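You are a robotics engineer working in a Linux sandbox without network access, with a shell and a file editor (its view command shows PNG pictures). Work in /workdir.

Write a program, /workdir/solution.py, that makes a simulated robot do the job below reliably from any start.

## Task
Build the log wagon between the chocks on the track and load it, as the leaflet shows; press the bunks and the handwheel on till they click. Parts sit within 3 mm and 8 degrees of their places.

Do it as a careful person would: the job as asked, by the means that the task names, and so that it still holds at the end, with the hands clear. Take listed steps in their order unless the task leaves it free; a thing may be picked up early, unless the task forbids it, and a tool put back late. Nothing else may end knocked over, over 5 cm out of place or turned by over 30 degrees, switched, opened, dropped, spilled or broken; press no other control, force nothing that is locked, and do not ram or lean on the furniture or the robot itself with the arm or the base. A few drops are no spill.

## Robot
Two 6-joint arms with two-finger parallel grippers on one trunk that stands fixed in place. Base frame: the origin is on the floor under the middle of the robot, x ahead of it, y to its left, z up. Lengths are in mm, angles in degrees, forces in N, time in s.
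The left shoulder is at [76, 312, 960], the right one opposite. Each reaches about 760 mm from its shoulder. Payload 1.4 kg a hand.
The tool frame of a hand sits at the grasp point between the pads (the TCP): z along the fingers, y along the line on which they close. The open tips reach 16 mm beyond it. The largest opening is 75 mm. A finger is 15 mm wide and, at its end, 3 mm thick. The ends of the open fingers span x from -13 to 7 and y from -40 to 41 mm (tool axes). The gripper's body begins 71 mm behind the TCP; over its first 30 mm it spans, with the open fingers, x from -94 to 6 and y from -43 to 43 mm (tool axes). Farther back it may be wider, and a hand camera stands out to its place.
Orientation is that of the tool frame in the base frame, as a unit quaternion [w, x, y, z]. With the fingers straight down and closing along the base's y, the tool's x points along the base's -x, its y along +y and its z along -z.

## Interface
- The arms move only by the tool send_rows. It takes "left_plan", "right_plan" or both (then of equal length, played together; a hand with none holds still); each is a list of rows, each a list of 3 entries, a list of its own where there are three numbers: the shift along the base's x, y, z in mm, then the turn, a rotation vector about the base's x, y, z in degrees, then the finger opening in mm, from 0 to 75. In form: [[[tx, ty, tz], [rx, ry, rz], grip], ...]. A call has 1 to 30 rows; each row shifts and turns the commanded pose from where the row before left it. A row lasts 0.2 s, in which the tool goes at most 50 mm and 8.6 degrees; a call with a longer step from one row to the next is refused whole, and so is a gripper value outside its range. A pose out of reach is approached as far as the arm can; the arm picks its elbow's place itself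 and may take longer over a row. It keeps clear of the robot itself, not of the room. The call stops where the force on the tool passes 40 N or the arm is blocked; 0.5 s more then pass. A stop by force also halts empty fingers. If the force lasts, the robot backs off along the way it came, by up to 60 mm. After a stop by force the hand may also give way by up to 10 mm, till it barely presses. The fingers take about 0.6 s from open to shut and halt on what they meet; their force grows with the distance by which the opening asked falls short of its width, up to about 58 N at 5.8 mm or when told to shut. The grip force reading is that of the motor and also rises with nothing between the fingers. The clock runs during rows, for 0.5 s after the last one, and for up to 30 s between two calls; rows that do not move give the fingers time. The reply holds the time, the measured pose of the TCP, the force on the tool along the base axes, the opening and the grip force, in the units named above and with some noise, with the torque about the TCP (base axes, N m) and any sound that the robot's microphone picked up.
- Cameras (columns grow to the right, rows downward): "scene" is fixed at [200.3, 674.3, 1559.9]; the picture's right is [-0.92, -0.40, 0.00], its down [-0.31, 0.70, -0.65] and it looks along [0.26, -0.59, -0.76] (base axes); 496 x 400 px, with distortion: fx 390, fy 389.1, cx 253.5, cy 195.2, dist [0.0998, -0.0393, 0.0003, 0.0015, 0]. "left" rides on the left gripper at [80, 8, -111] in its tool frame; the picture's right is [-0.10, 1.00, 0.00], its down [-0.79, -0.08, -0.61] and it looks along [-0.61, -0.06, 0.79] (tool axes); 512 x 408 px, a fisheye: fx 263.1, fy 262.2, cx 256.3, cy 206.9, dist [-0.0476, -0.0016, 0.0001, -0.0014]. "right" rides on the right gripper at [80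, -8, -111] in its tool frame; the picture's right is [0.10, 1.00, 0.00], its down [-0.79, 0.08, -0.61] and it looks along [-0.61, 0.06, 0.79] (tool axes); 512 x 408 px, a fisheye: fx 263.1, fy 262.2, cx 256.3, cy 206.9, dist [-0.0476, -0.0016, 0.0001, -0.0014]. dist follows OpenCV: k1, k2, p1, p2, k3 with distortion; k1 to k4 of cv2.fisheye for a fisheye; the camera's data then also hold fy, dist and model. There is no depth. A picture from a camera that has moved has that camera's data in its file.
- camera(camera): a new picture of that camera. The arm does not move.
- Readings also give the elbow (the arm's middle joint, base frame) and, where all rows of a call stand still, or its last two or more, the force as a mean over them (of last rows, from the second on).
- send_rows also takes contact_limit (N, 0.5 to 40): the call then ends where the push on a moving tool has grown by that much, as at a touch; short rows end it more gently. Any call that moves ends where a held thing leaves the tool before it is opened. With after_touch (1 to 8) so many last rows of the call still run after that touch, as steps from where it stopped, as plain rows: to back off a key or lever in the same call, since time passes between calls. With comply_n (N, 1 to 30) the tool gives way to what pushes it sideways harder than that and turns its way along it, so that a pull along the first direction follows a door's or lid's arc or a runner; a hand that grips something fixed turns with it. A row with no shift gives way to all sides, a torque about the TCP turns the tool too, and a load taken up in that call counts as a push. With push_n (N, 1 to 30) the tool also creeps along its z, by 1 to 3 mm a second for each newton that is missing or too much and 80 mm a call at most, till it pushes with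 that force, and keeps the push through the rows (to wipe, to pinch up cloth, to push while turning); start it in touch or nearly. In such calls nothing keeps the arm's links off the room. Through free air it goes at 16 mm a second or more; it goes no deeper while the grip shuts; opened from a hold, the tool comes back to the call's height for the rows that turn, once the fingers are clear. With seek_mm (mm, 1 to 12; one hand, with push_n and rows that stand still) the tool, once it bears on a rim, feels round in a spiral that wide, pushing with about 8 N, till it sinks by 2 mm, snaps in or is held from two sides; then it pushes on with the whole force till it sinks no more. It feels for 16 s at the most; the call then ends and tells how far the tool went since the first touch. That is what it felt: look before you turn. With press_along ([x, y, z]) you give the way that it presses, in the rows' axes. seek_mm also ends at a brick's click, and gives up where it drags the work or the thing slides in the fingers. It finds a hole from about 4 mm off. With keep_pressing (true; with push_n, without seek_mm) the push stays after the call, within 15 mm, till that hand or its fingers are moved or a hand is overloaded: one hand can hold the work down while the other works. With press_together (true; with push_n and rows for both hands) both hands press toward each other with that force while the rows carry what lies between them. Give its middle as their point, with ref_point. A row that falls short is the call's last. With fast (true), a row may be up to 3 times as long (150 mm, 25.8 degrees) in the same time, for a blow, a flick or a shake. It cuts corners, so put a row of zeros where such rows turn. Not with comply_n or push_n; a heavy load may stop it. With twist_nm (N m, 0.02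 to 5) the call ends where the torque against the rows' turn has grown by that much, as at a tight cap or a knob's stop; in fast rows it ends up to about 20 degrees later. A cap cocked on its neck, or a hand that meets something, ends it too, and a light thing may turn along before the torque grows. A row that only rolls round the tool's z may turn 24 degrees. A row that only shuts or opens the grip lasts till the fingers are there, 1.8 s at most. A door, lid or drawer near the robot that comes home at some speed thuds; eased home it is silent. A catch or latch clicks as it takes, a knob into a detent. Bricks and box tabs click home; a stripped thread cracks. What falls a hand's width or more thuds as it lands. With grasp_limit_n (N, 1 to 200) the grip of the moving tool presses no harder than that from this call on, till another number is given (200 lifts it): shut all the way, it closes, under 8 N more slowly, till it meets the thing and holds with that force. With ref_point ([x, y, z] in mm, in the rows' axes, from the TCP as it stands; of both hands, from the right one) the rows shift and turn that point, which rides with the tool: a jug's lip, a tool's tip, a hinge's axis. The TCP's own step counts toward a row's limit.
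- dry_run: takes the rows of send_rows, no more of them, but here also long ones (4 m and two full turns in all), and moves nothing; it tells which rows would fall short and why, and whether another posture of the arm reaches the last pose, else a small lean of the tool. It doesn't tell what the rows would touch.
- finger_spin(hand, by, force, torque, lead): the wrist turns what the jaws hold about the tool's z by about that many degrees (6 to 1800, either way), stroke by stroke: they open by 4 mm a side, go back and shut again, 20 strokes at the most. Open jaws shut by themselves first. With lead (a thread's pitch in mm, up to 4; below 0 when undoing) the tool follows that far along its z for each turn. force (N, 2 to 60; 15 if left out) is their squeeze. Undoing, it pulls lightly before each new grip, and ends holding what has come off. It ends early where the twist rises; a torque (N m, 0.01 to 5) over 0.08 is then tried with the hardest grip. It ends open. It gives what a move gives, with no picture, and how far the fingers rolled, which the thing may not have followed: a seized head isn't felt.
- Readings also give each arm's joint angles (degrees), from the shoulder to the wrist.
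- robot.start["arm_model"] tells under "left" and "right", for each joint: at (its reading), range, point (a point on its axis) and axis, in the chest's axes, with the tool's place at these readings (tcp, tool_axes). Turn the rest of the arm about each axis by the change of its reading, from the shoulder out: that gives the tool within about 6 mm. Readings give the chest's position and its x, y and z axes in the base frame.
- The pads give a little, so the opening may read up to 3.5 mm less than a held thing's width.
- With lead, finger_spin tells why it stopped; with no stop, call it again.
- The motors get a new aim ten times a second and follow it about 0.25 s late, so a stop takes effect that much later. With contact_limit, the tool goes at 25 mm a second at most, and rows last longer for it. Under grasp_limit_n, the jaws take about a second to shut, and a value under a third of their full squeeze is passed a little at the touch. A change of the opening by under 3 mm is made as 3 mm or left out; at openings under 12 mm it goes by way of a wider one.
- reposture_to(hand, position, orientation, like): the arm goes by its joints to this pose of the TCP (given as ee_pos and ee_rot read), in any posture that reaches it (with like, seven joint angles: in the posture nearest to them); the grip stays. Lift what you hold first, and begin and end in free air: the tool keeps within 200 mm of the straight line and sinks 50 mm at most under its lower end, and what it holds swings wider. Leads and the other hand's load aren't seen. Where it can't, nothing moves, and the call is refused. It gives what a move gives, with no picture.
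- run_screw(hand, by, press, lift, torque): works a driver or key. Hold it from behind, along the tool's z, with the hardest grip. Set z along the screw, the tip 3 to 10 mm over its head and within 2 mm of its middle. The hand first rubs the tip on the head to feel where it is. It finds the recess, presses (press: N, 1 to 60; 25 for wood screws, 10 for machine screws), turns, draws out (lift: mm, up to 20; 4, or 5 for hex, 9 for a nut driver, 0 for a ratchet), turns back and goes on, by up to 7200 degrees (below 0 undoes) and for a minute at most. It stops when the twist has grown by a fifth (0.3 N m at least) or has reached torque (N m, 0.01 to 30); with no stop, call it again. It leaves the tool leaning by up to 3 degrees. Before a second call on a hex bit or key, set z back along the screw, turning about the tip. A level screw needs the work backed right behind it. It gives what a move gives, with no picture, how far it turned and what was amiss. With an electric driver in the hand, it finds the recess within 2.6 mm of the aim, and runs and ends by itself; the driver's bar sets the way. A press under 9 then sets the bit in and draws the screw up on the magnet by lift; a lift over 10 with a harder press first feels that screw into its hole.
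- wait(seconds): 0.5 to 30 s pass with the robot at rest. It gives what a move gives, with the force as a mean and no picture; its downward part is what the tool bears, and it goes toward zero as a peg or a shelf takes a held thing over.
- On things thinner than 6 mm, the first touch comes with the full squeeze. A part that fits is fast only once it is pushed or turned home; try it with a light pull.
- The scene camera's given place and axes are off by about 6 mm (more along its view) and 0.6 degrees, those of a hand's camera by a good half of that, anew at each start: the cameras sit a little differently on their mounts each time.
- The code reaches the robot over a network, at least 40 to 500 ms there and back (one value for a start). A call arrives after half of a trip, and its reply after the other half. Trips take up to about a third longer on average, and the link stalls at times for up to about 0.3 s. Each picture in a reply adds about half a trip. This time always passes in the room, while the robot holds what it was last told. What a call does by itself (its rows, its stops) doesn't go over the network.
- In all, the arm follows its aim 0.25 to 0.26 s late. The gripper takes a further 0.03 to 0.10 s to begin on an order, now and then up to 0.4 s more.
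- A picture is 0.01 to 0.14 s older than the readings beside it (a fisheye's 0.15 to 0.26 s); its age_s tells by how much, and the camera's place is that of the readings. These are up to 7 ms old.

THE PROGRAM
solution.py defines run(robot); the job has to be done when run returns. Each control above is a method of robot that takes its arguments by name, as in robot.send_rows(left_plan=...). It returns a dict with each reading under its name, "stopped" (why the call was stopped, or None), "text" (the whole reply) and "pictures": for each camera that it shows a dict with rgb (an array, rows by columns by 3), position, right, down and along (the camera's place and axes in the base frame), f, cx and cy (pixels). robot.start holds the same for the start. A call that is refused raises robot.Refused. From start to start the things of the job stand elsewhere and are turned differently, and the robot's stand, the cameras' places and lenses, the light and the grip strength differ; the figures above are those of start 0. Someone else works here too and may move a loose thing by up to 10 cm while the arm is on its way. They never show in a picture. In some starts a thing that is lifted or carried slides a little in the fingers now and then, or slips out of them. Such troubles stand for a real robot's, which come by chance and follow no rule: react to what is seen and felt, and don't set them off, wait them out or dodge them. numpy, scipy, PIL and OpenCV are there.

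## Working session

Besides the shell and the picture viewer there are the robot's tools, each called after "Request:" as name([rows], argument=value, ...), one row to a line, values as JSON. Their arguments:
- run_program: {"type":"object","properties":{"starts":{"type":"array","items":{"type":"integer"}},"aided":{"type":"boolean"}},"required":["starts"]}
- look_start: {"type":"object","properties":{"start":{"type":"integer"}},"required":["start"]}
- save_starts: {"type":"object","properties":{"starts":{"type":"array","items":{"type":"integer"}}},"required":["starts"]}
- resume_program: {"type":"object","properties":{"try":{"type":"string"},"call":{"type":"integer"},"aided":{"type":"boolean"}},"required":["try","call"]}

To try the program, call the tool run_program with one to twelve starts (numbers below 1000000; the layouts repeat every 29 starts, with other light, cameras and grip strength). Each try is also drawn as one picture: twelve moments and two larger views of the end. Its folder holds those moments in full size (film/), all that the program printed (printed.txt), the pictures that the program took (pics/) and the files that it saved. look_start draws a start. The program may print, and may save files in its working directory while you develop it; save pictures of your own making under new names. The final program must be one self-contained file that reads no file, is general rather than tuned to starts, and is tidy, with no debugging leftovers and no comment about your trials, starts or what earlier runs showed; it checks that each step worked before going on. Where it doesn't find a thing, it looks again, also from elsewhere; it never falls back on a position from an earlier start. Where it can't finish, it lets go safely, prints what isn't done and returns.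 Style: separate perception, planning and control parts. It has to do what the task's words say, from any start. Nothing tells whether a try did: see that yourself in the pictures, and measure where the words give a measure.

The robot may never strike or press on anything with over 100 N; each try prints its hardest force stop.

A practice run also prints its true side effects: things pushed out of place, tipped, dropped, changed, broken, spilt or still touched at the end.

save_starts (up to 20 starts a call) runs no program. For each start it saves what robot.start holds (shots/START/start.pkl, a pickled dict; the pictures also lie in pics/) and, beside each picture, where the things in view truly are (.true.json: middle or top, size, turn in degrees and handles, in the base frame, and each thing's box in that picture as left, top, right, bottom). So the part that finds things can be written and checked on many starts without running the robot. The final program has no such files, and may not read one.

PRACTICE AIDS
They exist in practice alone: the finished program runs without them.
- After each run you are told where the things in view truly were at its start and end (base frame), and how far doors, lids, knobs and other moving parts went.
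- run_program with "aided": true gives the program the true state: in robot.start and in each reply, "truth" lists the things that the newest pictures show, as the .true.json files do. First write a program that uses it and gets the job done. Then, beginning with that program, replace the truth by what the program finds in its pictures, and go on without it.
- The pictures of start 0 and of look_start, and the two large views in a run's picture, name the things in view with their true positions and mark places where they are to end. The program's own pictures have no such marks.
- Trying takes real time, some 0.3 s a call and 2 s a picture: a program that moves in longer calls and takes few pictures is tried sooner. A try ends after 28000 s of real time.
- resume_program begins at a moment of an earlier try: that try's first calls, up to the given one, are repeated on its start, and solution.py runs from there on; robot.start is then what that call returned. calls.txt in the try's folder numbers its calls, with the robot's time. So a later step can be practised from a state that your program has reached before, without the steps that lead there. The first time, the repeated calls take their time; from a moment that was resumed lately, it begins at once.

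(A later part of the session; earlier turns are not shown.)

```bash
cd /workdir && wc -l src/* && cat src/00_head.py src/30_arm.py
```

```text
   101 src/00_head.py
   160 src/05_solids.py
   176 src/10_camera.py
    52 src/12_fingers.py
   158 src/15_fit.py
    57 src/16_register.py
   279 src/20_parts.py
   257 src/22_find.py
   106 src/24_scene.py
   154 src/30_arm.py
   192 src/40_paths.py
   187 src/42_grasps.py
    62 src/43_pushes.py
    63 src/44_raking.py
   230 src/50_hand.py
   193 src/60_worker.py
   133 src/61_search.py
   159 src/62_place.py
   183 src/70_job.py
  2902 total
"""Builds the log wagon on the chocked track and loads it, as the leaflet shows.

Perception registers each hand picture to the grid of the cutting mat and fits models of the parts to it.
Planning chooses grasps that the arms can reach at both the pick and the place, clear of everything else.
Control drives the soft arms by their readings and checks each step. Lengths in mm, angles in degrees.
"""
import collections
import contextlib
import copy
import itertools

import cv2
import numpy as np
from scipy import linalg, ndimage
from scipy.sparse import csgraph
from scipy.spatial.transform import Rotation

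# ======================================================================================================
# Geometry
# ======================================================================================================

EX, EY, EZ = np.eye(3)
SIDES = (-1, 1)


def unit(v):
    v = np.asarray(v, float)
    return v / (np.linalg.norm(v, axis=-1, keepdims=True) + 1e-12)


def turn(rotvec_rad):
    return cv2.Rodrigues(np.asarray(rotvec_rad, float))[0]


def turns(axis, radians):
    """Rotation matrices about one unit axis, for an array of angles."""
    cross = np.cross(np.eye(3), axis)
    angle = np.asarray(radians, float)[..., None, None]
    return np.eye(3) + np.sin(angle) * cross + (1 - np.cos(angle)) * (cross @ cross)


def about(axis, degrees):
    return turn(unit(axis) * np.radians(degrees))


def rotvec(rot):
    return Rotation.from_matrix(rot).as_rotvec()


def pose(position=(0, 0, 0), rot=None):
    t = np.eye(4)
    t[:3, 3] = position
    if rot is not None:
        t[:3, :3] = rot
    return t


def flat_pose(x, y, z, yaw=0.0):
    return pose((x, y, z), about(EZ, yaw))


def spun(axis, degrees):
    return pose(rot=about(axis, degrees))


def inverse(t):
    return pose(-t[:3, :3].T @ t[:3, 3], t[:3, :3].T)


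def apply(t, points):
    return np.asarray(points, float) @ t[:3, :3].T + t[:3, 3]


def shifted(t, shift):
    return pose(t[:3, 3] + shift, t[:3, :3])


def nudged(t, step):
    """The pose shifted by step[:3] and turned about its own origin by the rotation vector step[3:] (rad)."""
    return pose(t[:3, 3] + step[:3], turn(step[3:]) @ t[:3, :3])


def difference(a, b):
    """The step that nudges pose b into pose a."""
    return np.r_[a[:3, 3] - b[:3, 3], rotvec(a[:3, :3] @ b[:3, :3].T)]


def gap(a, b):
    """Distance (mm) and angle (degrees) between two poses."""
    step = difference(a, b)
    return np.linalg.norm(step[:3]), np.degrees(np.linalg.norm(step[3:]))


def yaw_of(t):
    return np.degrees(np.arctan2(t[1, 0], t[0, 0]))


def wrapped(value, period=360.0):
    return (value + period / 2) % period - period / 2


# ======================================================================================================
# The arms' geometry, and how their true poses differ from their readings
# ======================================================================================================

JOINTS = [0, 1, 3, 4, 5, 6]


def read_pose(reading, side):
    w, x, y, z = reading[side + "_ee_rot"]
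    return pose(reading[side + "_ee_pos"], Rotation.from_quat([x, y, z, w]).as_matrix())


class Kinematics:
    """Six joints: one upright, three parallel, and two that cross in the wrist."""

    def __init__(self, start, side):
        model = start["arm_model"][side]
        chest = pose(start["chest position"], np.array(start["chest axes"]).T)
        self.rest = np.array(model["at"])[JOINTS]
        self.limits = np.array(model["range"])[JOINTS]
        self.points = apply(chest, np.array(model["point"])[JOINTS])
        self.axes = unit(np.array(model["axis"])[JOINTS] @ chest[:3, :3].T)
        self.tool = chest @ pose(model["tcp"], np.array(model["tool_axes"]).T)
        self.tool[:3, :3] = Rotation.from_matrix(self.tool[:3, :3]).as_matrix()
        self.wrist = self.points[5] + self.axes[5] * ((self.points[4] - self.points[5]) @ self.axes[5])
        self.plane = np.cross(self.axes[0], self.axes[1]) + 1j * self.axes[0]
        self.links = np.diff(self.points[1:4] @ self.plane)
        self.straight = self.rest[2] + np.degrees(np.angle(self.links[0] / self.links[1]))

    def chain(self, q):
        """Tool poses, and the joints' points and axes, for an array of joint angles."""
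        q = np.radians(np.asarray(q, float) - self.rest)
        t = np.broadcast_to(np.eye(4), q.shape[:-1] + (4, 4))
        points, axes = [], []
        for k in range(6):
            points.append(t[..., :3, :3] @ self.points[k] + t[..., :3, 3])
            axes.append(t[..., :3, :3] @ self.axes[k])
            step = np.zeros(t.shape) + np.eye(4)
            step[..., :3, :3] = turns(self.axes[k], q[..., k])
            step[..., :3, 3] = self.points[k] - step[..., :3, :3] @ self.points[k]
            t = t @ step
        return t @ self.tool, np.stack(points, -2), np.stack(axes, -2)

    def forward(self, q):
        return self.chain(q)[0]

    def solve(self, t):
        """Joint angles, elbow up, for an array of tool poses; the elbow is straight where one is too far."""
        def angle(axis, a, b):
            return np.arctan2(np.cross(a, b) @ axis, (a * b).sum(-1) - (a @ axis) * (b @ axis))

        up, normal, bend, roll = self.axes[[0, 1, 4, 5]]
        move = np.asarray(t) @ inverse(self.tool)
        wrist = move[..., :3, :3] @ self.wrist + move[..., :3, 3] - self.points[0]
        swing = angle(up, self.wrist - self.points[0], wrist)
        back = turns(up, -swing)
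        wrist, rot = (back @ wrist[..., None])[..., 0] + self.points[0], back @ move[..., :3, :3]
        rest = angle(bend, normal, roll)
        flex = np.sign(rest) * np.arccos(np.clip(rot @ roll @ normal, -1, 1)) - rest
        pitch = angle(normal, turns(bend, flex) @ roll, rot @ roll)
        twist = angle(roll, bend, turns(bend, -flex) @ turns(normal, -pitch) @ rot @ bend)
        target = (wrist - turns(normal, pitch) @ (self.wrist - self.points[3]) - self.points[1]) @ self.plane
        a, b = self.links
        cosine = (np.abs(target) ** 2 - abs(a) ** 2 - abs(b) ** 2) / (2 * abs(a * b))
        elbow = np.angle(a / b) + np.arccos(np.clip(cosine, -1, 1))
        shoulder = np.angle(target / (a + b * np.exp(1j * elbow)))
        change = np.stack([swing, shoulder, elbow, pitch - shoulder - elbow, flex, twist], -1)
        middle = self.limits.mean(1)
        return middle + wrapped(self.rest + np.degrees(change) - middle)

    def within(self, q):
        """The angles, kept inside the joints' limits and away from a straight elbow, where the arm is unsteady."""
        low, high = self.limits.T
        return np.clip(q, np.maximum(low + 0.5, [-999, -999, self.straight + 19, -999, -999, -999]), high - 0.5)

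    def spare(self, q):
        """Degrees left to the nearest joint limit; a nearly straight elbow counts as one."""
        low = np.maximum(self.limits[:, 0], [-180, -180, self.straight + 26, -180, 20, -180])
        high = np.minimum(self.limits[:, 1], [180, 180, 180, 180, 160, 180])
        return np.minimum(q - low, high - q).min(-1)


class Calibration:
    """Learns, picture by picture, where an arm's camera truly is when the motors give a reading.

    The state holds the joints' offsets, their sag under gravity, the offset of the mat's coordinates,
    an error of the camera's mount, and a remainder that holds only near the present posture."""

    MASSES = (1.5, 1.0, 0.5, 0.4, 0.7)
    REMAINDER = np.r_[[1.0] * 3, np.radians([0.3] * 3)]
    ORIGIN = slice(12, 15)

    def __init__(self, kinematics):
        self.kinematics, self.mount, self.posture = kinematics, np.eye(4), None
        self.state = np.r_[np.zeros(6), 0, 0.03, 0.08, 0.4, 0.6, 0, np.zeros(15)]
        spread = np.r_[0.5, 0.6, 0.45, 2.5, 2.2, 2.6, 0.01, 0.05, 0.07, 0.35, 0.9, 0.6, 20, 20, 2,
                       [0.5] * 3, np.radians([0.5] * 3), self.REMAINDER]
        self.covariance = np.diag(spread ** 2)

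    def _gravity(self, tool, points, axes):
        centres = [*(points[1:4] + points[2:5]) / 2, points[5], apply(tool, (-45, 0, -90))]
        return np.array([sum(axes[j] @ np.cross(centres[k] - points[j], -9.81e-3 * self.MASSES[k] * EZ)
                             for k in range(max(j - 1, 0), 5)) for j in range(6)])

    def _near(self, q):
        return 1.0 if self.posture is None else np.exp(-(np.linalg.norm(q - self.posture) / 45) ** 2)

    def _predict(self, read):
        """The camera's pose at a reading of the tool's pose, and its derivative by the state."""
        q = self.kinematics.solve(read)
        plain = self.kinematics.chain(q)
        load = self._gravity(*plain)
        tool, points, axes = self.kinematics.chain(q + self.state[:6] + self.state[6:12] * load)
        camera = tool @ inverse(plain[0]) @ read @ self.mount @ nudged(np.eye(4), self.state[15:21])
        joints = np.radians(np.c_[np.cross(axes, camera[:3, 3] - points), axes].T)
        jacobian = np.c_[joints, joints * load, np.eye(6, 3), np.kron(np.eye(2), camera[:3, :3]), np.eye(6)]
        return nudged(shifted(camera, self.state[self.ORIGIN]), self._near(q) * self.state[21:]), jacobian

    def share_origin(self, other):
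        """Takes over what the other arm has learnt of the mat's coordinates."""
        k = self.ORIGIN
        self.state[k], self.covariance[k, k] = other.state[k], other.covariance[k, k] + np.eye(3)

    def tool(self, read):
        return self._predict(read)[0] @ inverse(self.mount)

    def reading_for(self, tool):
        read = tool
        for _ in range(3):
            read = read @ inverse(self.tool(read)) @ tool
        return read

    def expect(self, read):
        """The camera's pose at this reading, with its covariance."""
        q = self.kinematics.solve(read)
        kept = 0.95 * self._near(q)
        self.state[21:] *= kept / 0.95
        self.covariance[21:] *= kept
        self.covariance[:, 21:] *= kept
        self.covariance[21:, 21:] += np.diag((1 - kept ** 2) * self.REMAINDER ** 2)
        self.posture = q
        camera, jacobian = self._predict(read)
        return camera, jacobian @ self.covariance @ jacobian.T

    def learn(self, read, camera, covariance):
        """Takes in the camera's pose and its covariance, as they are once a picture has been fitted."""
        state, spread = self.state.copy(), self.covariance
        for _ in range(3):
            expected, jacobian = self._predict(read)
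            before = jacobian @ spread @ jacobian.T
            gain = spread @ jacobian.T @ np.linalg.inv(before)
            self.state = state + gain @ (difference(camera, expected) + jacobian @ (self.state - state))
        values, vectors = np.linalg.eigh(before - covariance)
        self.covariance = spread - gain @ (vectors * np.maximum(values, 0)) @ vectors.T @ gain.T
```

```bash
cd /workdir && cat src/50_hand.py src/43_pushes.py
```

```text
# ======================================================================================================
# Control: driving one arm
# ======================================================================================================

class Trouble(Exception):
    """A step did not work."""


class Link:
    """The robot, with its latest readings."""

    def __init__(self, robot):
        self.robot, self.reading, self.clicks = robot, robot.start, 0

    def call(self, name, **arguments):
        try:
            reply = getattr(self.robot, name)(**arguments)
        except self.robot.Refused as refusal:
            raise Trouble(f"{name} was refused: {refusal}") from refusal
        if "left_ee_pos" in reply:
            self.reading = reply
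        heard = reply["text"].partition("heard:")[2].partition("\n")[0]
        self.clicks += "snap" in heard or "click" in heard
        return reply


class Hand:
    """Moves an arm to true poses.

    A joint follows its motor with some play, and the motor trails its aim by its friction, so each joint
    is led by both. The aims are kept with a slow offset in them; a quicker one fades as the arm moves."""

    PLAY = np.array([0.15, 0.055, 0.0, 0.0, 0.11, 0.06])
    TRAIL = np.array([0.08, 0.28, 0.13, 0.58, 0.6, 0.58])

    def __init__(self, link, side):
        self.link, self.side = link, side
        self.arm = Arm(link.reading, side)
        self.kinematics, self.calibration = self.arm.kinematics, self.arm.calibration
        self.aim, self.wander, self.last_joints = self.motors, np.zeros(6), self.motors
        self.asked_opening = min(self.opening, 75.0)
        self.held, self.carrier = None, None
        picture = link.reading["pictures"][side]
        self.lens, self.mount_known = Lens(picture), False
        self.nominal_mount = self.calibration.mount = inverse(self.read) @ View(picture, self.lens, self.opening).pose

    @property
    def motors(self):
        return self.kinematics.solve(read_pose(self.link.reading, self.side))

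    @property
    def joints(self):
        motors = self.motors
        self.last_joints = np.clip(self.last_joints, motors - self.PLAY, motors + self.PLAY)
        return self.last_joints

    @property
    def read(self):
        return self.kinematics.forward(self.joints)

    @property
    def tool(self):
        return self.calibration.tool(self.read)

    pose = tool

    @property
    def solids(self):
        return self.arm.solids(self.posture, self.opening)

    @property
    def load(self):
        return None if self.held is None else apply(self.held.own, self.held.kind.shape.skin)

    @property
    def posture(self):
        return self.arm.solve(self.tool)

    @property
    def opening(self):
        return self.link.reading[self.side + "_opening"]

    @property
    def grips(self):
        """Whether the fingers are shut on something."""
        return self.asked_opening == 0 and self.opening > 1.5

    @property
    def force(self):
        return np.array(self.link.reading[self.side + "_wrist_force"])

    def joints_for(self, tool):
        return self.kinematics.solve(self.calibration.reading_for(tool))

    def rows(self, aims):
        """Rows that take the commanded pose through these joint angles."""
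        poses, rows = self.kinematics.forward(np.array([self.aim, *aims])), []
        for a, b in zip(poses, poses[1:]):
            count = int((np.array(gap(a, b)) / (45, 8.2)).max()) + 1
            step = difference(b, a) / count
            rows += [[step[:3].tolist(), np.degrees(step[3:]).tolist(), self.asked_opening]] * count
        return rows

    def send(self, rows, **options):
        return self.link.call("send_rows", **{self.side + "_plan": rows}, **options)

    def move(self, rows):
        reply = self.send(rows)
        if reply["stopped"] or "out of reach" in reply["text"]:
            self.forget_aim()
            raise Trouble(f"the {self.side} arm was stopped: {reply['stopped'] or 'out of reach'}")

    def still(self, count=1):
        return [[[0.0] * 3, [0.0] * 3, self.asked_opening]] * count

    def forget_aim(self):
        self.aim, self.wander = self.motors, np.zeros(6)

    def follow(self, path, learn=True):
        """Leads the joints through a list of angles."""
        path, before, first_motors, slack = np.array(path), self.joints, self.motors, self.PLAY + self.TRAIL
        lead, aims = np.clip(self.aim + self.wander - before, -slack, slack), []
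        for q, step in zip(path, np.diff(path, axis=0, prepend=before[None])):
            share = np.clip(np.abs(step) / (0.3 * slack), 0, 1)
            lead = share * np.sign(step) * slack + (1 - share) * lead
            aims.append(q + lead)
        points = self.kinematics.forward(np.array([self.aim + self.wander, *aims]))[:, :3, 3]
        length = np.linalg.norm(np.diff(points, axis=0), axis=1).sum()
        self.wander = self.wander * np.exp(-length / 9)
        aims = self.kinematics.within(aims - self.wander)
        rows = self.rows(aims) + self.still()
        for first in range(0, len(rows), 30):
            self.move(rows[first:first + 30])
        self.aim = aims[-1]
        for q in path:
            self.last_joints = np.where(np.abs(q - path[-1]) > 1.5 * slack, q, self.last_joints)
        if learn:
            self._learn_aim(first_motors, lead, length)

    def _learn_aim(self, before, lead, length):
        """A motor that has moved tells where its aim lies; one that stuck, that it lies near."""
        now, believed = self.motors, self.aim + self.wander
        slid = (np.abs(now - before) > 0.04) & ((length < 30) | (np.abs(lead) > 0.8 * self.TRAIL))
        way = np.sign(now - before if length < 30 else lead)
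        surprise = np.where(slid, now + way * self.TRAIL, np.clip(believed, now - self.TRAIL, now + self.TRAIL)) - believed
        size = gap(self.kinematics.forward(believed + surprise), self.kinematics.forward(believed))[0]
        lasting = max(np.interp(length, (20, 150), (0.15, 0.6)), np.interp(size, (2, 6), (0.15, 0.8)))
        self.aim = self.aim + lasting * surprise
        self.wander = self.wander + (1 - lasting) * np.array([0.6, 0.3, 0.6, 0.1, 0, 0]) * surprise

    def swing(self, route):
        """Goes through true postures by the joints, gently when it carries something."""
        q, stride = self.posture, (14, 5) if self.held else (32, 6.2)
        error = self.joints - q
        final = self.joints_for(self.arm.forward(route[-1])) - route[-1]
        path = []
        for goal in route:
            count = int(np.abs(goal - q).max() / 6) + 1
            while np.abs(goal - q).max() > 0.01:
                leg = np.linspace(q, goal, count + 1)
                poses = self.kinematics.forward(leg)
                if (np.array([gap(a, b) for a, b in zip(poses, poses[1:])]) < stride).all():
                    path += list(leg[1:])
                    break
                count += 1 + count // 5
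            q = goal
        if len(path) > 1:
            path.insert(-1, 0.7 * path[-1] + 0.3 * path[-2])
        if path:
            self.follow(np.array(path) + np.linspace(error, final, len(path) + 1)[1:])

    def line(self, tool, step=12.0, learn=True):
        """Goes straight to a true pose."""
        first, last = self.read, self.calibration.reading_for(tool)
        length, angle = gap(last, first)
        count = int(max(length / step, angle / 4)) + 1
        poses = [nudged(first, difference(last, first) * (k + 1) / count) for k in range(count)]
        self.follow(self.kinematics.solve(np.array(poses)), learn)

    def rise(self, height):
        """Goes up from what it has touched: straight up, but for open fingers, which slide out along their pads."""
        self.line(shifted(self.tool, height * (way_out(self.tool) if self.asked_opening else EZ)), 6, learn=False)

    def shift(self, step):
        """Shifts the commanded pose, with no lead."""
        aim = self.kinematics.within(self.kinematics.solve(shifted(self.kinematics.forward(self.aim), step)))
        self.move(self.rows([aim]) + self.still())
        self.aim = aim

    def press(self, force, **options):
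        """Presses straight down."""
        self.send(self.still(3 if "seek_mm" in options else 12), push_n=force, press_along=[0, 0, -1], **options)
        self.forget_aim()

    def press_till_click(self, clicks):
        """Presses up to three times, till more clicks than these have been heard."""
        for _ in range(3):
            if self.link.clicks == clicks:
                self.press(30)
        self.ease()

    def ease(self):
        """Takes the strain off after pressing."""
        self.send(self.still(10), push_n=1.5, press_along=[0, 0, -1])
        self.forget_aim()

    def steer(self, aside):
        """A small step of the command that takes a point of the tool towards a level shift."""
        out = (self.tool[:3, 3] - self.arm.base) * [1, 1, 0]
        sweep = np.radians(np.cross(self.kinematics.axes[0], out))
        swing = aside @ unit(sweep)
        idle = np.sign(swing) * self.PLAY[0] - (self.motors - self.joints)[0]
        return 0.45 * aside / max(np.linalg.norm(aside) / 2.5, 1) + 0.6 * idle * sweep * (abs(swing) > 0.35)

    def glide(self, point, goal, pace=1.0, push=4.0):
        """Comes down steadily until a point of the tool is at the goal's height, steering it to the goal.

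        Gives the height left, if the hand is held up though it is led lower by push."""
        led = height = (apply(self.tool, point) - goal)[2]
        while height > 0.3 and height - led < push + 5 * (self.force[2] < 1.5):
            step = min(pace, height + 0.3)
            self.shift(self.steer((goal - apply(self.tool, point)) * [1, 1, 0]) - step * EZ)
            height = (apply(self.tool, point) - goal)[2]
            led = min(led - step + 0.08, height)
        return height

    def set_opening(self, opening, force=None):
        self.asked_opening = float(np.clip(opening, 0, 75))
        self.send(self.still(2), **({"grasp_limit_n": force} if force else {}))
        return self.opening
# ======================================================================================================
# Planning: work with the shut fingertips
# ======================================================================================================

TIP_CORNERS = np.array([(x, y, 16.0) for x in (-4.5, 6.5) for y in (-2.4, 2.4)])
Touch = collections.namedtuple("Touch", "cost arm tool tip")


def touches(arm, point, yaws, leans, rolls, corners=TIP_CORNERS):
    """Ways to stand the lowest of some corners of the tool on a point, the most upright and least stretched first."""
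    bearing = np.degrees(np.arctan2(*(point - arm.base)[1::-1]))
    yaw, lean, roll = np.radians(np.array(list(itertools.product(bearing + np.array(yaws), leans, rolls))).T)
    tools = np.tile(np.eye(4), (len(yaw), 1, 1))
    tools[:, :3, :3] = turns(EZ, yaw) @ turns(EY, -lean) @ DOWN @ turns(EZ, roll)
    heights = tools[:, 2, :3] @ corners.T
    weights = np.exp(heights.min(1, keepdims=True) - heights)
    tips = weights / weights.sum(1, keepdims=True) @ corners
    tools[:, :3, 3] = point - np.einsum("nij,nj->ni", tools[:, :3, :3], tips)
    q = arm.solve(tools)
    spare = arm.spare(q)
    costs = (lean / 0.45) ** 2 + (np.maximum(16 - spare, 0) / 9) ** 2 + (np.maximum(q[:, 0] - 45, 0) / 12) ** 2
    return [Touch(costs[k], arm, tools[k], tips[k]) for k in np.argsort(costs) if spare[k] > -3 and q[k, 0] < 67]


def first_roomy(options, obstacles, shifts, need, opening=0.0, load=None):
    """The first of the touches that has room with its tool at each of these shifts, or None."""
    for first in range(0, len(options), 60):
        left = options[first:first + 60]
        for shift in shifts:
            if left:
                arm = left[0].arm
                q = arm.solve(pose(shift) @ np.array([touch.tool for touch in left]))
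                fine = (arm.clearance(q, opening, obstacles, load) > need) & (arm.spare(q) > -4)
                left = list(itertools.compress(left, fine))
        if left:
            return left[0]
    return None


def plan_touch(arm, point, obstacles):
    """How the shut fingertips can bear straight down on a point; or None."""
    options = touches(arm, point, range(-180, 180, 30), range(0, 51, 10), range(-180, 180, 20))
    return first_roomy(options, obstacles, np.outer((4, 12, HOVER), EZ), 2)


def top_of(solids, point):
    """The highest point of the solids over a point, or None."""
    points = point + np.outer(np.arange(45, -10, -0.5), EZ)
    return next(iter(points[solids.distance(points) < 0]), None)


def plan_snapping(arm, other, place, scene):
    """How one arm's fingertips bear on the part in a place, and the other's on the wagon's other half; or None."""
    solids, end = scene.solids(), np.sign(place.own[0, 3])
    press = plan_touch(arm, top_of(place.part.solids, place.part.centre), scene.room + solids)
    if press is None:
        return None
    pressing = union(arm.solids(arm.solve(shifted(press.tool, height * EZ)), 0) for height in (0, HOVER))
    spots = apply(place.below.part.pose, [(-end * x, 0, DECK_Z) for x in (22, AXLE_X)])
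    options = (plan_touch(other, top_of(solids, spot), scene.room + solids + pressing.grown(ARMS_APART)) for spot in spots)
    steady = min(filter(None, options), key=lambda touch: touch.cost, default=None)
    return steady and (press, steady)
```

```bash
cd /workdir && cat src/62_place.py src/70_job.py
```

```text
# ======================================================================================================
# Control: putting a part in its place
# ======================================================================================================

class Fitting:
    """Puts the part that a hand holds in a place, while the other hand watches."""

    OFFSETS = ((0, 0), (0, 0), (0.9, 0), (-0.9, 0), (0, 0.9), (0, -0.9))

    def __init__(self, worker, hand, place):
        self.worker, self.scene, self.hand, self.place = worker, worker.scene, hand, place
        self.part, self.helper, self.eyes = hand.held, worker.other(hand), [hand]
        self.depth, self.hold, self.turned, self.clicks = place.kind.depth, None, np.eye(4), worker.link.clicks

    def run(self):
        self.bring()
        for offset in self.OFFSETS:
            self.align(np.r_[offset, 0])
            if self.enter(np.r_[offset, 0]):
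                break
            self.hand.line(self.tool_at(self.depth + 16), 4, learn=False)
        else:
            raise Trouble(f"the {self.place.name} does not go in")
        self.place.part, self.place.clicked = self.part, self.place.snaps and self.clicked
        self.worker.let_go(self.hand, self.hold.opening, self.place.below.part)
        seated = self.place.kind.nearest(self.place.over(), self.part.pose)
        self.worker.see(self.eyes, {self.part: LET_GO} | self.bearers(), {self.part: [seated]} | self.rockings())

    @property
    def clicked(self):
        return self.worker.link.clicks > self.clicks

    def goal(self, height):
        return self.place.over(height) @ self.turned

    def tool_at(self, height):
        return self.goal(height) @ inverse(self.part.own)

    def bearers(self):
        """The parts under the place, with how far each may have moved."""
        return {thing: SEATED for thing in self.scene.things
                if self.place.below.part.rides_on(thing) and thing.kind not in LANDMARKS}

    def rockings(self):
        """How the frame may stand while a part bears on it beyond its wheels."""
        below, x = self.place.below, self.place.own[0, 3]
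        if abs(x) <= AXLE_X or below.kind is not FRAME:
            return {}
        axle = pose((np.sign(x) * AXLE_X, 0, SEAT_Z))
        return {below.part: [below.over() @ axle @ spun(EY, np.sign(x) * angle) @ inverse(axle) for angle in (0, 1.5, 3, 4.5, 6)]}

    def see(self):
        self.worker.see(self.eyes, {self.part: IN_HAND} | self.bearers(), self.rockings())

    def bring(self):
        """Carries the part to above its place, and brings the other camera to where it sees the work."""
        hand, part, goal = self.hand, self.part, self.place.over()
        self.hold = plan_release(hand.arm, part, hand.opening + 1.5, goal, self.scene.room + self.scene.solids(part), True)
        if self.hold is None:
            raise Trouble(f"the {self.place.name} can't be put in with this grip")
        self.turned = inverse(goal) @ self.hold.tool @ part.own
        self.worker.go(hand, hand.arm.solve(self.tool_at(self.place.entry)))
        working = union(hand.arm.solids(hand.arm.solve(self.tool_at(height)), hand.opening + 16)
                        for height in (0, self.place.entry + 12))
        point = apply(self.place.over(self.depth / 2), part.kind.centre)
        own_sight = unit(point - apply(self.hold.tool, hand.arm.mount[:3, 3]))
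        screens = hand.arm.solids(hand.arm.solve(self.hold.tool), hand.opening) + self.scene.solids(part)
        screens, marks = screens.near(point, 200), apply(self.place.over(self.depth / 2), part.kind.shape.skin[:24])

        def fault(eye):
            shown, apart = 1 - screens.hides(marks, eye).mean(), 1 - (unit(point - eye) @ own_sight) ** 2
            return -3 * np.log(max(shown * apart, 0.01))

        if self.worker.face(self.helper, point, 190, 35, range(-60, 61, 20), working.grown(ARMS_APART) + part.solids, fault):
            self.eyes.append(self.helper)
        self.see()

    def align(self, offset):
        """Brings the part to just above where it enters, by what the cameras see."""
        hand = self.hand
        for attempt in range(4):
            if attempt or self.place.entry > self.depth + 20:
                hand.line(self.tool_at(self.depth + 17), 4)
            hand.line(self.tool_at(self.depth + 8), 2.5)
            self.see()
            for height in (4.5, 1.5):
                goal = shifted(self.goal(self.depth + height), offset)
                hand.glide(self.part.own[:3, 3], goal[:3, 3])
            if np.linalg.norm((self.part.pose - goal)[:2, 3]) < 0.8 and gap(self.part.pose, goal)[1] < 1.5:
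                break

    def lower(self, height, offset):
        """Lets the part down to a height, or till it is held up; gives the height at which it shows."""
        self.hand.glide(self.part.own[:3, 3], self.goal(height)[:3, 3] + offset, 0.9, 3)
        self.see()
        return self.place.miss(self.part)[0][2]

    def enter(self, offset):
        """Lets the part down into its place, all but the last bit, which it falls; tells whether it went in."""
        if self.lower(self.depth - 3.5, offset) > self.depth - 1.8:
            return False
        return self.lower(2, np.zeros(3)) < self.depth - 2.8


class Laying(Fitting):
    """Puts in a log, which nothing but the hand brings to its place lengthwise."""

    def enter(self, offset):
        if not super().enter(offset):
            return False
        for _ in range(3):
            if abs(self.place.miss(self.part)[0][0]) < 1.0:
                break
            self.hand.line(self.tool_at(8), 3)
            self.lower(2, np.zeros(3))
        return True


class Pressing(Fitting):
    """Puts in a part and presses it on before it lets go."""

    def enter(self, offset):
        self.lower(self.depth - 4, offset)
        if not self.clicked and np.linalg.norm(self.place.miss(self.part)[0][:2]) < 2.5:
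            self.hand.press(25, seek_mm=3)
            self.hand.press_till_click(self.clicks)
            if not self.clicked:
                self.see()
        return self.clicked or self.place.holds(self.part)


class Snapping:
    """Presses a part home with the shut fingertips, while the other hand keeps the wagon from tipping."""

    def __init__(self, worker, place):
        self.worker, self.place, self.part, self.frame = worker, place, place.part, place.below.part
        self.hand = worker.right if place.own[0, 3] > 0 else worker.left
        self.helper = worker.other(self.hand)

    def run(self):
        worker, hand, helper, clicks = self.worker, self.hand, self.helper, self.worker.link.clicks
        touches = plan_snapping(hand.arm, helper.arm, self.place, worker.scene)
        if touches is None:
            raise Trouble(f"the hands have no room to press the {self.place.name} on")
        worker.park(helper)
        worker.touch(hand, touches[0], self.part)
        worker.touch(helper, touches[1], self.frame)
        try:
            helper.press(25, keep_pressing=True)
            hand.press_till_click(clicks)
            hand.rise(HOVER)
        finally:
            self.place.clicked = worker.link.clicks > clicks
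            helper.ease()
            helper.rise(HOVER)
        worker.see([hand, helper], {self.part: SEATED if self.place.clicked else LET_GO, self.frame: SEATED})
        self.place.clicked |= np.abs(self.place.miss(self.part)[0]).max() < 0.6
        if not self.place.clicked:
            raise Trouble(f"the {self.place.name} did not click")
# ======================================================================================================
# Control: the job
# ======================================================================================================

FITTINGS = {BUNK: Pressing, LOG: Laying}


class Job(Searcher):
    """Fills the wagon's places one after the other, and makes good what goes wrong on the way."""

    def __init__(self, robot):
        super().__init__(robot)
        self.places, self.tried, self.bound_for, self.rack = [], [], None, None

    def build(self):
        self.survey()
        self.places = wagon_places(self.scene.of(TRACK)[0])
        self.fill()

    def fill(self):
        efforts = collections.Counter()
        while max(efforts.values(), default=0) < 16:
            place = self.next_place()
            efforts[place] += 1
            try:
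                if self.doubts():
                    self.clear_doubts()
                elif place:
                    self.work_on(place)
                elif self.review():
                    return
            except Trouble as trouble:
                print(f"{place.name if place else 'last look'}: {trouble}")
                self.break_off()

    def break_off(self):
        for hand in self.hands:
            with contextlib.suppress(Trouble):
                self.withdraw(hand)

    def finish(self):
        """Leaves the hands empty and clear of the wagon."""
        self.break_off()
        for hand in self.hands:
            with contextlib.suppress(Trouble):
                if hand.held:
                    self.put_away(hand)
                self.park(hand)

    def holder(self, thing):
        return next((hand for hand in self.hands if hand.held is thing), None)

    def loose(self, kind):
        return [thing for thing in self.scene.of(kind) if not any(place.part is thing and place.filled for place in self.places)]

    def next_place(self):
        """The first place that lacks its part. A part that has come to lie in an empty place counts as put in."""
        for place in self.places:
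            for part in self.loose(place.kind) if place.below.part and not place.filled else ():
                if place.holds(part) and not self.holder(part):
                    place.part = part
                    part.mount_on(place.below.part)
        return next((place for place in self.places if not place.done), None)

    def doubts(self):
        """The things that were not where they had been; while a hand is full, only those of the wagon."""
        busy = any(hand.held for hand in self.hands)
        return [thing for thing in self.scene.things if thing.doubted and not self.holder(thing) and (thing.carrier or not busy)]

    def clear_doubts(self):
        for thing in self.doubts():
            fast = any(place.part is thing and place.clicked for place in self.places)
            found = None if fast else self.search(thing.kind, thing)
            thing.doubted = False
            if found is not None:
                thing.pose = thing.kind.nearest(found, thing.pose)

    def plan(self, place):
        """The part to move next for a place, and how."""
        arms = [hand.arm for hand in self.hands]
        parts = self.loose(place.kind)
        routes = [Route(arms, part, part.kind, place.over(), self.scene, self.tried) for part in parts]
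        if not any(route.can_put() for route in routes):
            raise Trouble("no hand has room to put it in")
        best, limit = None, np.inf
        for route in routes:
            transfer = route.direct(limit)
            if transfer:
                best, limit = (route.part, transfer), transfer.cost
        limit -= DETOUR
        for route in routes:
            transfer = route.staged(limit)
            if transfer:
                best, limit = (route.part, transfer), transfer.cost - 2
        rough = (Route(arms, part, as_it_lies(part), None, self.scene, self.tried) for part in parts)
        for route in itertools.chain(routes, rough) if best is None else ():
            transfer = route.nearer()
            if transfer:
                return route.part, transfer
        return best

    def work_on(self, place):
        """Takes one step towards filling a place."""
        hand = next((hand for hand in self.hands if hand.held), None)
        bound_for, self.bound_for = self.bound_for, None
        if hand and bound_for and bound_for in (place, self.rack):
            return self.fit(hand, bound_for)
        if hand:
            part = hand.held
            self.put_away(hand)
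            part.doubted = True
            return
        if place.filled:
            return Snapping(self, place).run()
        if not self.loose(place.kind):
            found = self.search(place.kind)
            if found is None:
                raise Trouble(f"no {place.kind.name} was found")
            return self.scene.things.append(Thing(place.kind, found))
        plan = self.plan(place)
        if plan:
            return self.carry_out(place, *plan)
        self.rake_nearer(place.kind)

    def rake_nearer(self, kind):
        """Borrows a stake to rake in a part that no hand can grasp where it lies."""
        for part, hand in itertools.product(self.loose(kind), self.hands):
            plan = plan_raking(hand.arm, part, [stake for stake in self.loose(STAKE) if stake is not part], self.scene)
            if plan:
                stake, hold = plan
                self.rack = next((hole for board in self.scene.of(FRAME_BOARD) for hole in rack_places(board)
                                  if hole.holds(stake)), None)
                self.park(self.other(hand))
                self.take(hand, stake, hold)
                self.bound_for = self.rack
                return self.rake(hand, part)
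        raise Trouble(f"there is no way to take a {kind.name}")

    def carry_out(self, place, part, transfer):
        hand = self.left if transfer.arm is self.left.arm else self.right
        self.park(self.other(hand))
        self.tried.append(transfer.take.tool)
        self.take(hand, part, transfer.take)
        self.tried[-1] = transfer.put.tool
        if transfer.stage:
            self.set_down(hand, transfer.stage)
            part.doubted |= transfer.take.grip.rough
        else:
            self.bound_for = place
            self.fit(hand, place)
        if transfer.stage or place.filled:
            self.tried.pop()

    def fit(self, hand, place):
        FITTINGS.get(place.kind, Fitting)(self, hand, place).run()

    def review(self):
        """Looks over both ends of the wagon; tells whether all is still in its place."""
        frame = self.scene.of(FRAME)[0]
        for side in SIDES:
            point = apply(frame.pose, (75 * side, 0, 65))
            for hand in self.hands:
                self.park(hand)
            eyes = [hand for hand in self.hands if self.face(hand, point, 200, 42, range(-40, 41, 20))]
            parts = [part for part in self.scene.of(COUPLER, HANDWHEEL, STAKE, LOG) if np.linalg.norm(part.centre - point) < 90]
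            if eyes:
                self.see(eyes, dict.fromkeys([frame, *parts], SEATED))
        return self.next_place() is None


def run(robot):
    job = Job(robot)
    try:
        job.build()
    except Trouble as trouble:
        print(trouble)
    finally:
        job.finish()
    undone = [place.name for place in job.places if not place.done]
    if job.places and not undone:
        print("The wagon is built and loaded.")
    else:
        print("Not done:", ", ".join(undone) or "the whole wagon")
```

```bash
cd /workdir && cat src/60_worker.py src/61_search.py
```

```text
# ======================================================================================================
# Control: looking and moving with both arms
# ======================================================================================================

class Worker:
    """Both hands, in the scene that they see."""

    def __init__(self, robot):
        self.link, self.scene = Link(robot), Scene()
        self.left, self.right = self.hands = [Hand(self.link, side) for side in ("left", "right")]

    def other(self, hand):
        return self.right if hand is self.left else self.left

    def obstacles(self, hand, *but):
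        return self.scene.room + self.scene.solids(hand.held, *but) + self.other(hand).solids.grown(ARMS_APART)

    def snap(self, hand):
        """A new picture, taken at rest and placed by the mat's grid."""
        for _ in range(3):
            view = View(self.link.call("camera", camera=hand.side)["pictures"][hand.side], hand.lens, hand.opening)
            if gap(view.pose, hand.kinematics.forward(hand.motors) @ hand.nominal_mount)[0] < 4:
                break
            self.link.call("wait", seconds=0.5)
        view.read, view.screens = hand.read, self.other(hand).solids
        if not hand.mount_known:
            mount = measure_mount([view], hand.nominal_mount)
            if mount is not None:
                hand.calibration.mount, hand.mount_known = mount, True
        view.mount = hand.calibration.mount
        self.scene.origin = register(view, *hand.calibration.expect(view.read), self.scene.origin)
        self.scene.views.append(view)
        return view

    def look(self, hands, spreads=None, expected=None):
        """Takes a picture with each hand and fits the given things anew. Gives those that should show but don't."""
        views = {hand: self.snap(hand) for hand in hands}
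        shots = list(views.values())
        for hand, view in views.items():
            if hand.held:
                hand.held.carrier, hand.held.own = view, inverse(view.mount) @ hand.held.own
        if min(view.share for view in shots) < 0.8 or not spreads:
            self.scene.adjust({}, shots)
        priors, missing = {}, []
        for thing, spread in (spreads or {}).items():
            fit, prior = self.scene.follow(thing, shots, spread, (expected or {}).get(thing, ()))
            if fit.support > LOOKS[thing.kind].least - 0.1:
                thing.pose, priors[thing] = fit.pose, prior
            elif self.scene.shows(thing, shots):
                missing.append(thing)
        self.fits = self.scene.adjust(priors, shots) if priors else {}
        for hand, view in views.items():
            hand.calibration.learn(view.read, view.pose, view.covariance)
            if hand.held:
                hand.held.carrier, hand.held.own = hand, view.mount @ hand.held.own
        return missing

    def see(self, hands, spreads, expected=None):
        """As look, but each of the things has to show."""
        missing = self.look(hands, spreads, expected)
        for thing in missing:
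            thing.doubted = True
        if missing:
            raise Trouble(f"the {missing[0].kind.name} is not where it was")

    def go(self, hand, posture):
        route = plan_path(hand.arm, hand.posture, posture, hand.opening, self.obstacles(hand), hand.load)
        if route is None:
            raise Trouble(f"no free way for the {hand.side} arm")
        hand.swing(route)

    def park(self, hand):
        posture = parked(hand.arm, self.scene.room)
        if np.abs(hand.posture - posture).max() > 6:
            self.go(hand, posture)

    def face(self, hand, target, distance, elevation, azimuths=(0,), extra=Solids(), fault=None):
        """Brings the hand's camera to see a point; tells whether it could."""
        obstacles = self.obstacles(hand)
        postures = plan_views(hand.arm, np.array(target, float), hand.opening, obstacles + extra, distance, elevation, azimuths, fault)
        postures = list(itertools.islice(postures, 8))
        for k, posture in enumerate(postures + postures[:2]):
            route = plan_path(hand.arm, hand.posture, posture, hand.opening, obstacles, roundabout=k >= len(postures))
            if route:
                hand.swing(route)
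                return True
        return False

    def take(self, hand, thing, hold, force=200):
        """Grasps a thing and lifts it clear."""
        grip = inverse(thing.pose) @ hold.tool

        def tool_at(height):
            tool = thing.pose @ grip
            return shifted(tool, way_out(tool) * height)

        hand.set_opening(hold.opening)
        self.go(hand, hand.arm.solve(tool_at(HOVER)))
        self.see([hand], {thing: RESTING})
        hand.line(tool_at(16), 4)
        hand.line(tool_at(5), 3)
        self.see([hand], {thing: RESTING})
        hand.glide(PAD, apply(tool_at(0), PAD), 1.5)
        opening = hand.set_opening(0, force)
        if not (hand.grips if hold.grip.rough else -4.0 < opening - hold.grip.width < 1.0):
            thing.doubted = True
            raise Trouble(f"the fingers shut to {opening:.0f} mm on the {thing.kind.name}")
        aside = apply(inverse(hand.tool) @ tool_at(0), PAD)[1]
        thing.pose = shifted(thing.pose, -aside * hand.tool[:3, 1])
        if not hold.grip.rough:
            self.look([hand], {thing: GRASPED})
        thing.mount_on(hand)
        hand.held = thing
        hand.rise(thing.kind.depth + 16)
        if not hold.grip.rough:
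            self.see([hand], {thing: IN_HAND})

    def let_go(self, hand, opening, carrier=None):
        hand.held.mount_on(carrier)
        hand.held = None
        hand.set_opening(opening, 200)
        hand.rise(HOVER)

    def set_down(self, hand, stage):
        """Sets the held part down on the mat."""
        part = hand.held
        hold = plan_release(hand.arm, part, hand.opening + 1.5, stage.released, self.scene.room + self.scene.solids(part))
        if hold is None:
            raise Trouble(f"the {part.kind.name} can't be set down with this grip")
        part.own = inverse(hold.tool) @ stage.released
        self.go(hand, hand.arm.solve(shifted(hold.tool, 24 * EZ)))
        self.look([hand], {part: IN_HAND})
        hand.line(shifted(stage.released, 6 * EZ) @ inverse(part.own), 3)
        self.look([hand], {part: IN_HAND})
        hand.glide(apply(part.own, part.kind.centre), apply(stage.released, part.kind.centre) + 0.3 * EZ, 1.3, 3)
        self.let_go(hand, hold.opening)
        part.pose = shifted(stage.settled, (part.centre - apply(stage.settled, part.kind.centre)) * [1, 1, 0])
        part.doubted = bool(self.look([hand], {part: RESTING})) or not np.array_equal(*stage)

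    def withdraw(self, hand):
        """Takes a hand up from what it was at when its work broke off."""
        part = hand.held
        if part and not hand.grips:
            hand.held, part.doubted = None, True
            part.mount_on(None)
            part.pose = flat_pose(*part.centre[:2], MAT_Z) @ part.kind.lying(part.pose[:3, :3])
        elif hand.grips and not part:
            hand.set_opening(hand.opening + 10)
        if hand.arm.clearance(hand.posture[None], hand.opening, self.obstacles(hand), hand.load)[0] < 10:
            hand.rise(HOVER)

    def put_away(self, hand):
        stage = plan_putting_away(hand.arm, hand.held, hand.opening + 1.5, self.scene)
        if stage is None:
            raise Trouble(f"there is no room to set the {hand.held.kind.name} down")
        self.park(self.other(hand))
        self.set_down(hand, stage)

    def touch(self, hand, touch, thing):
        """Stands the shut fingertips on a thing."""
        point, spread = apply(inverse(thing.pose) @ touch.tool, touch.tip), SEATED if thing.carrier else RESTING

        def tool_at(height):
            return shifted(touch.tool, apply(thing.pose, point) - apply(touch.tool, touch.tip) + height * EZ)

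        hand.set_opening(0, 200)
        self.go(hand, hand.arm.solve(tool_at(18)))
        self.see([hand], {thing: spread})
        hand.line(tool_at(7), 3)
        self.look([hand], {thing: spread})
        hand.glide(touch.tip, apply(tool_at(1), touch.tip), 1.3)

    def rake(self, hand, part):
        """Pushes a part with the stake that the hand holds, stroke by stroke, till it is easy to take."""
        stake, scene = hand.held, self.scene

        def tool_for(t, height=0.0):
            return shifted(t, height * EZ) @ inverse(stake.own)

        for _ in range(20):
            others, planned = scene.solids(part, stake), part.centre
            stroke = plan_stroke(hand.arm, part, stake.own, scene.room, others)
            if stroke is None or easy_to_take(hand.arm, part, scene.room + others):
                return
            self.go(hand, hand.arm.solve(tool_for(stroke.first, 16)))
            self.see([hand], {part: RESTING, stake: IN_HAND})
            if np.linalg.norm(part.centre - planned) < 2:
                hand.line(tool_for(stroke.first, 5), 3)
                hand.glide(apply(stake.own, RAKE_TIP), apply(stroke.first, RAKE_TIP), 1.5)
                hand.line(tool_for(stroke.last), 3)
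                hand.rise(16)
                part.pose = shifted(part.pose, stroke.shift)
                self.see([hand], {part: PUSHED})
# ======================================================================================================
# Control: looking for things
# ======================================================================================================

SURE = 0.06


class Searcher(Worker):
    """Takes the cameras to where things may be, till it has found them."""

    KIT = {FRAME_BOARD: 1, FRAME: 1, STAKE: 4, COUPLER: 2, HANDWHEEL: 1, LOG_BOARD: 1, LOG: 3, BUNK: 2, WHEELSET: 2}
    # Where things are sought first, as corners of a region about the track's middle.
    LEFT, RIGHT = ((-240, 130), (300, 420)), ((-240, -470), (150, -100))
    TABLE = ((-250, -520), (320, 520))

    def survey(self):
        """Finds the track, the leaflet behind it and the kit on both sides."""
        scene = self.scene
        self.glance()
        if not self.gather(TRACK, 1, np.array([(330, -150), (700, 280)])):
            raise Trouble("the track was not found")
        track = scene.of(TRACK)[0]
        track.pose = TRACK.nearest(track.pose, flat_pose(0, 0, 0, -90))
        scene.map_wall()
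        if not self.gather(LEAFLET, 1, self.region(((190, -200), (290, 80)))):
            raise Trouble("the leaflet was not found")
        scene.headroom = 88
        self.scan(self.region(((-160, 0), (-140, 0))), ((0, 65),), 2)
        scene.map_mat()
        for corners, ways, kinds in ((self.LEFT, ((0, 68), (-55, 52), (55, 52)), list(self.KIT)[:5]),
                                     (self.RIGHT, ((35, 62), (-40, 60)), list(self.KIT)[5:])):
            scene.views.clear()
            self.scan(self.region(corners), ways)
            for kind in kinds:
                hints = [board.pose @ hole for board in scene.of(FRAME_BOARD) for hole in stake_holes() if kind is STAKE]
                self.gather(kind, self.KIT[kind], self.region(corners), hints)
        scene.headroom = 0
        scene.views.clear()

    def glance(self):
        """First pictures from high up, from which each arm learns how it truly stands."""
        for hand, spots in ((self.left, ((390, 200, 0, 5), (400, 90, -15, 10), (430, 330, 10, 25))),
                            (self.right, ((390, -130, 10, 5), (400, -20, 20, 10), (420, -260, 0, 20)))):
            if hand is self.right:
                hand.calibration.share_origin(self.left.calibration)
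            for x, y, yaw, lean in spots:
                self.go(hand, hand.arm.solve(pose((x, y, 900), about(EZ, yaw) @ about(EY, -lean) @ DOWN)))
                self.look([hand])
            self.park(hand)

    def region(self, corners):
        return self.scene.of(TRACK)[0].pose[:2, 3] + corners

    def scan(self, corners, ways, hands=1, distance=240, height=755):
        """Takes pictures of a region with the nearest empty hands, from each (azimuth, elevation)."""
        counts = np.maximum(np.round(np.ptp(corners, axis=0) / 200), 1)
        spots = np.array(list(itertools.product(*(low + (high - low) * (np.arange(count) + 0.5) / count
                                                  for low, high, count in zip(*corners, counts)))))
        empty = [hand for hand in self.hands if not hand.held]
        away = np.array([np.linalg.norm(spots - hand.arm.base[:2], axis=1) for hand in empty])
        for hand, own in zip(empty, away):
            for spot in spots[(own == away.min(0)) | (own < 640) & (hands > 1)]:
                self.park(self.other(hand))
                for azimuth, elevation in ways:
                    if self.face(hand, (*spot, height), distance, elevation, (azimuth,)):
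                        self.look([hand])

    def seek(self, kind, count, corners, hints=(), top=MAT_Z + 12, but=(), margin=0.0):
        """The poses of up to so many things of a kind; it looks again from elsewhere if need be."""
        found, top = [], MAT_Z if kind in LANDMARKS else top

        def find_more(hints):
            others = self.scene.solids(*but) + union(kind.shape.body.at(t) for t in found)
            more, doubtful = find(kind, list(self.scene.views), (*corners[0], MAT_Z), (*corners[1], top),
                                  count - len(found), others, hints, margin)
            found.extend(more)
            return doubtful

        if hints:
            find_more(hints)
        for ways in (((-30, 75), (60, 45)), ((20, 50), (-70, 45)), ()):
            doubtful = find_more(()) if len(found) < count else []
            if len(found) == count or not ways:
                return found
            for spot in doubtful[:2]:
                self.scan(np.array([spot[:2]] * 2), ways, 1, 170 + min(kind.radius, 110), spot[2])
            if not doubtful or ways[0][0] > 0:
                self.scan(corners, ways[:1])

    def gather(self, kind, count, corners, hints=()):
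        """Adds things of a kind to the scene; tells whether there were so many. One that has toppled needs a closer look."""
        found = [Thing(kind, t) for t in self.seek(kind, count, corners, hints)]
        for thing in found:
            thing.doubted = len(kind.rests) > 1 and thing.pose[2, 2] < 0.8
        self.scene.things += found
        return len(found) == count

    def inspect(self, thing):
        """The pose of a thing that is still about where it was, from close pictures; or None."""
        scene, kind = self.scene, thing.kind
        scene.views.clear()
        self.scan(np.array([thing.centre[:2]] * 2), ((0, 68), (-60, 45), (60, 45)), 1 + bool(thing.carrier),
                  170 + min(kind.radius, 90), thing.centre[2])
        views = best_views(scene.views, thing.centre)
        if thing.carrier and views:
            fit = scene.follow(thing, views, LET_GO)[0]
            if fit.support > LOOKS[kind].least:
                return fit.pose
        others, low, high = scene.solids(thing), thing.centre - 40, thing.centre + 40
        for hints in ([thing.pose], ()):
            for t in find(kind, list(scene.views), (*low[:2], MAT_Z), high, 1, others, hints, SURE)[0]:
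                return t
        return None

    def search(self, kind, lost=None):
        """The pose of a missing thing: round where it was last, or else anywhere on the table; or None."""
        scene, table = self.scene, self.region(self.TABLE)
        wagon = self.region(((-60, -150), (60, 150)))
        regions = [lost.centre[:2] + np.array([[-reach], [reach]]) for reach in (125, 230) if lost]
        regions += [self.region(corners) for corners in (self.LEFT, self.RIGHT, ((-240, -140), (150, 160)))]
        scene.headroom = 60
        try:
            found = lost and self.inspect(lost)
            for k, corners in enumerate(np.clip(regions, *table) if found is None else ()):
                near = bool(lost) and k == 0
                scene.views.clear()
                self.scan(corners, ((0, 70), (-55, 50), (55, 50)) if near else ((-35, 62), (35, 62)), 1 + near, 240 + 40 * near)
                top = MAT_Z + (105 if ((corners[0] < wagon[1]) & (corners[1] > wagon[0])).all() else 30)
                for t in self.seek(kind, 1, corners, (), top, [lost] * bool(lost), SURE):
                    return t
            return found
        finally:
            scene.headroom = 0
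```

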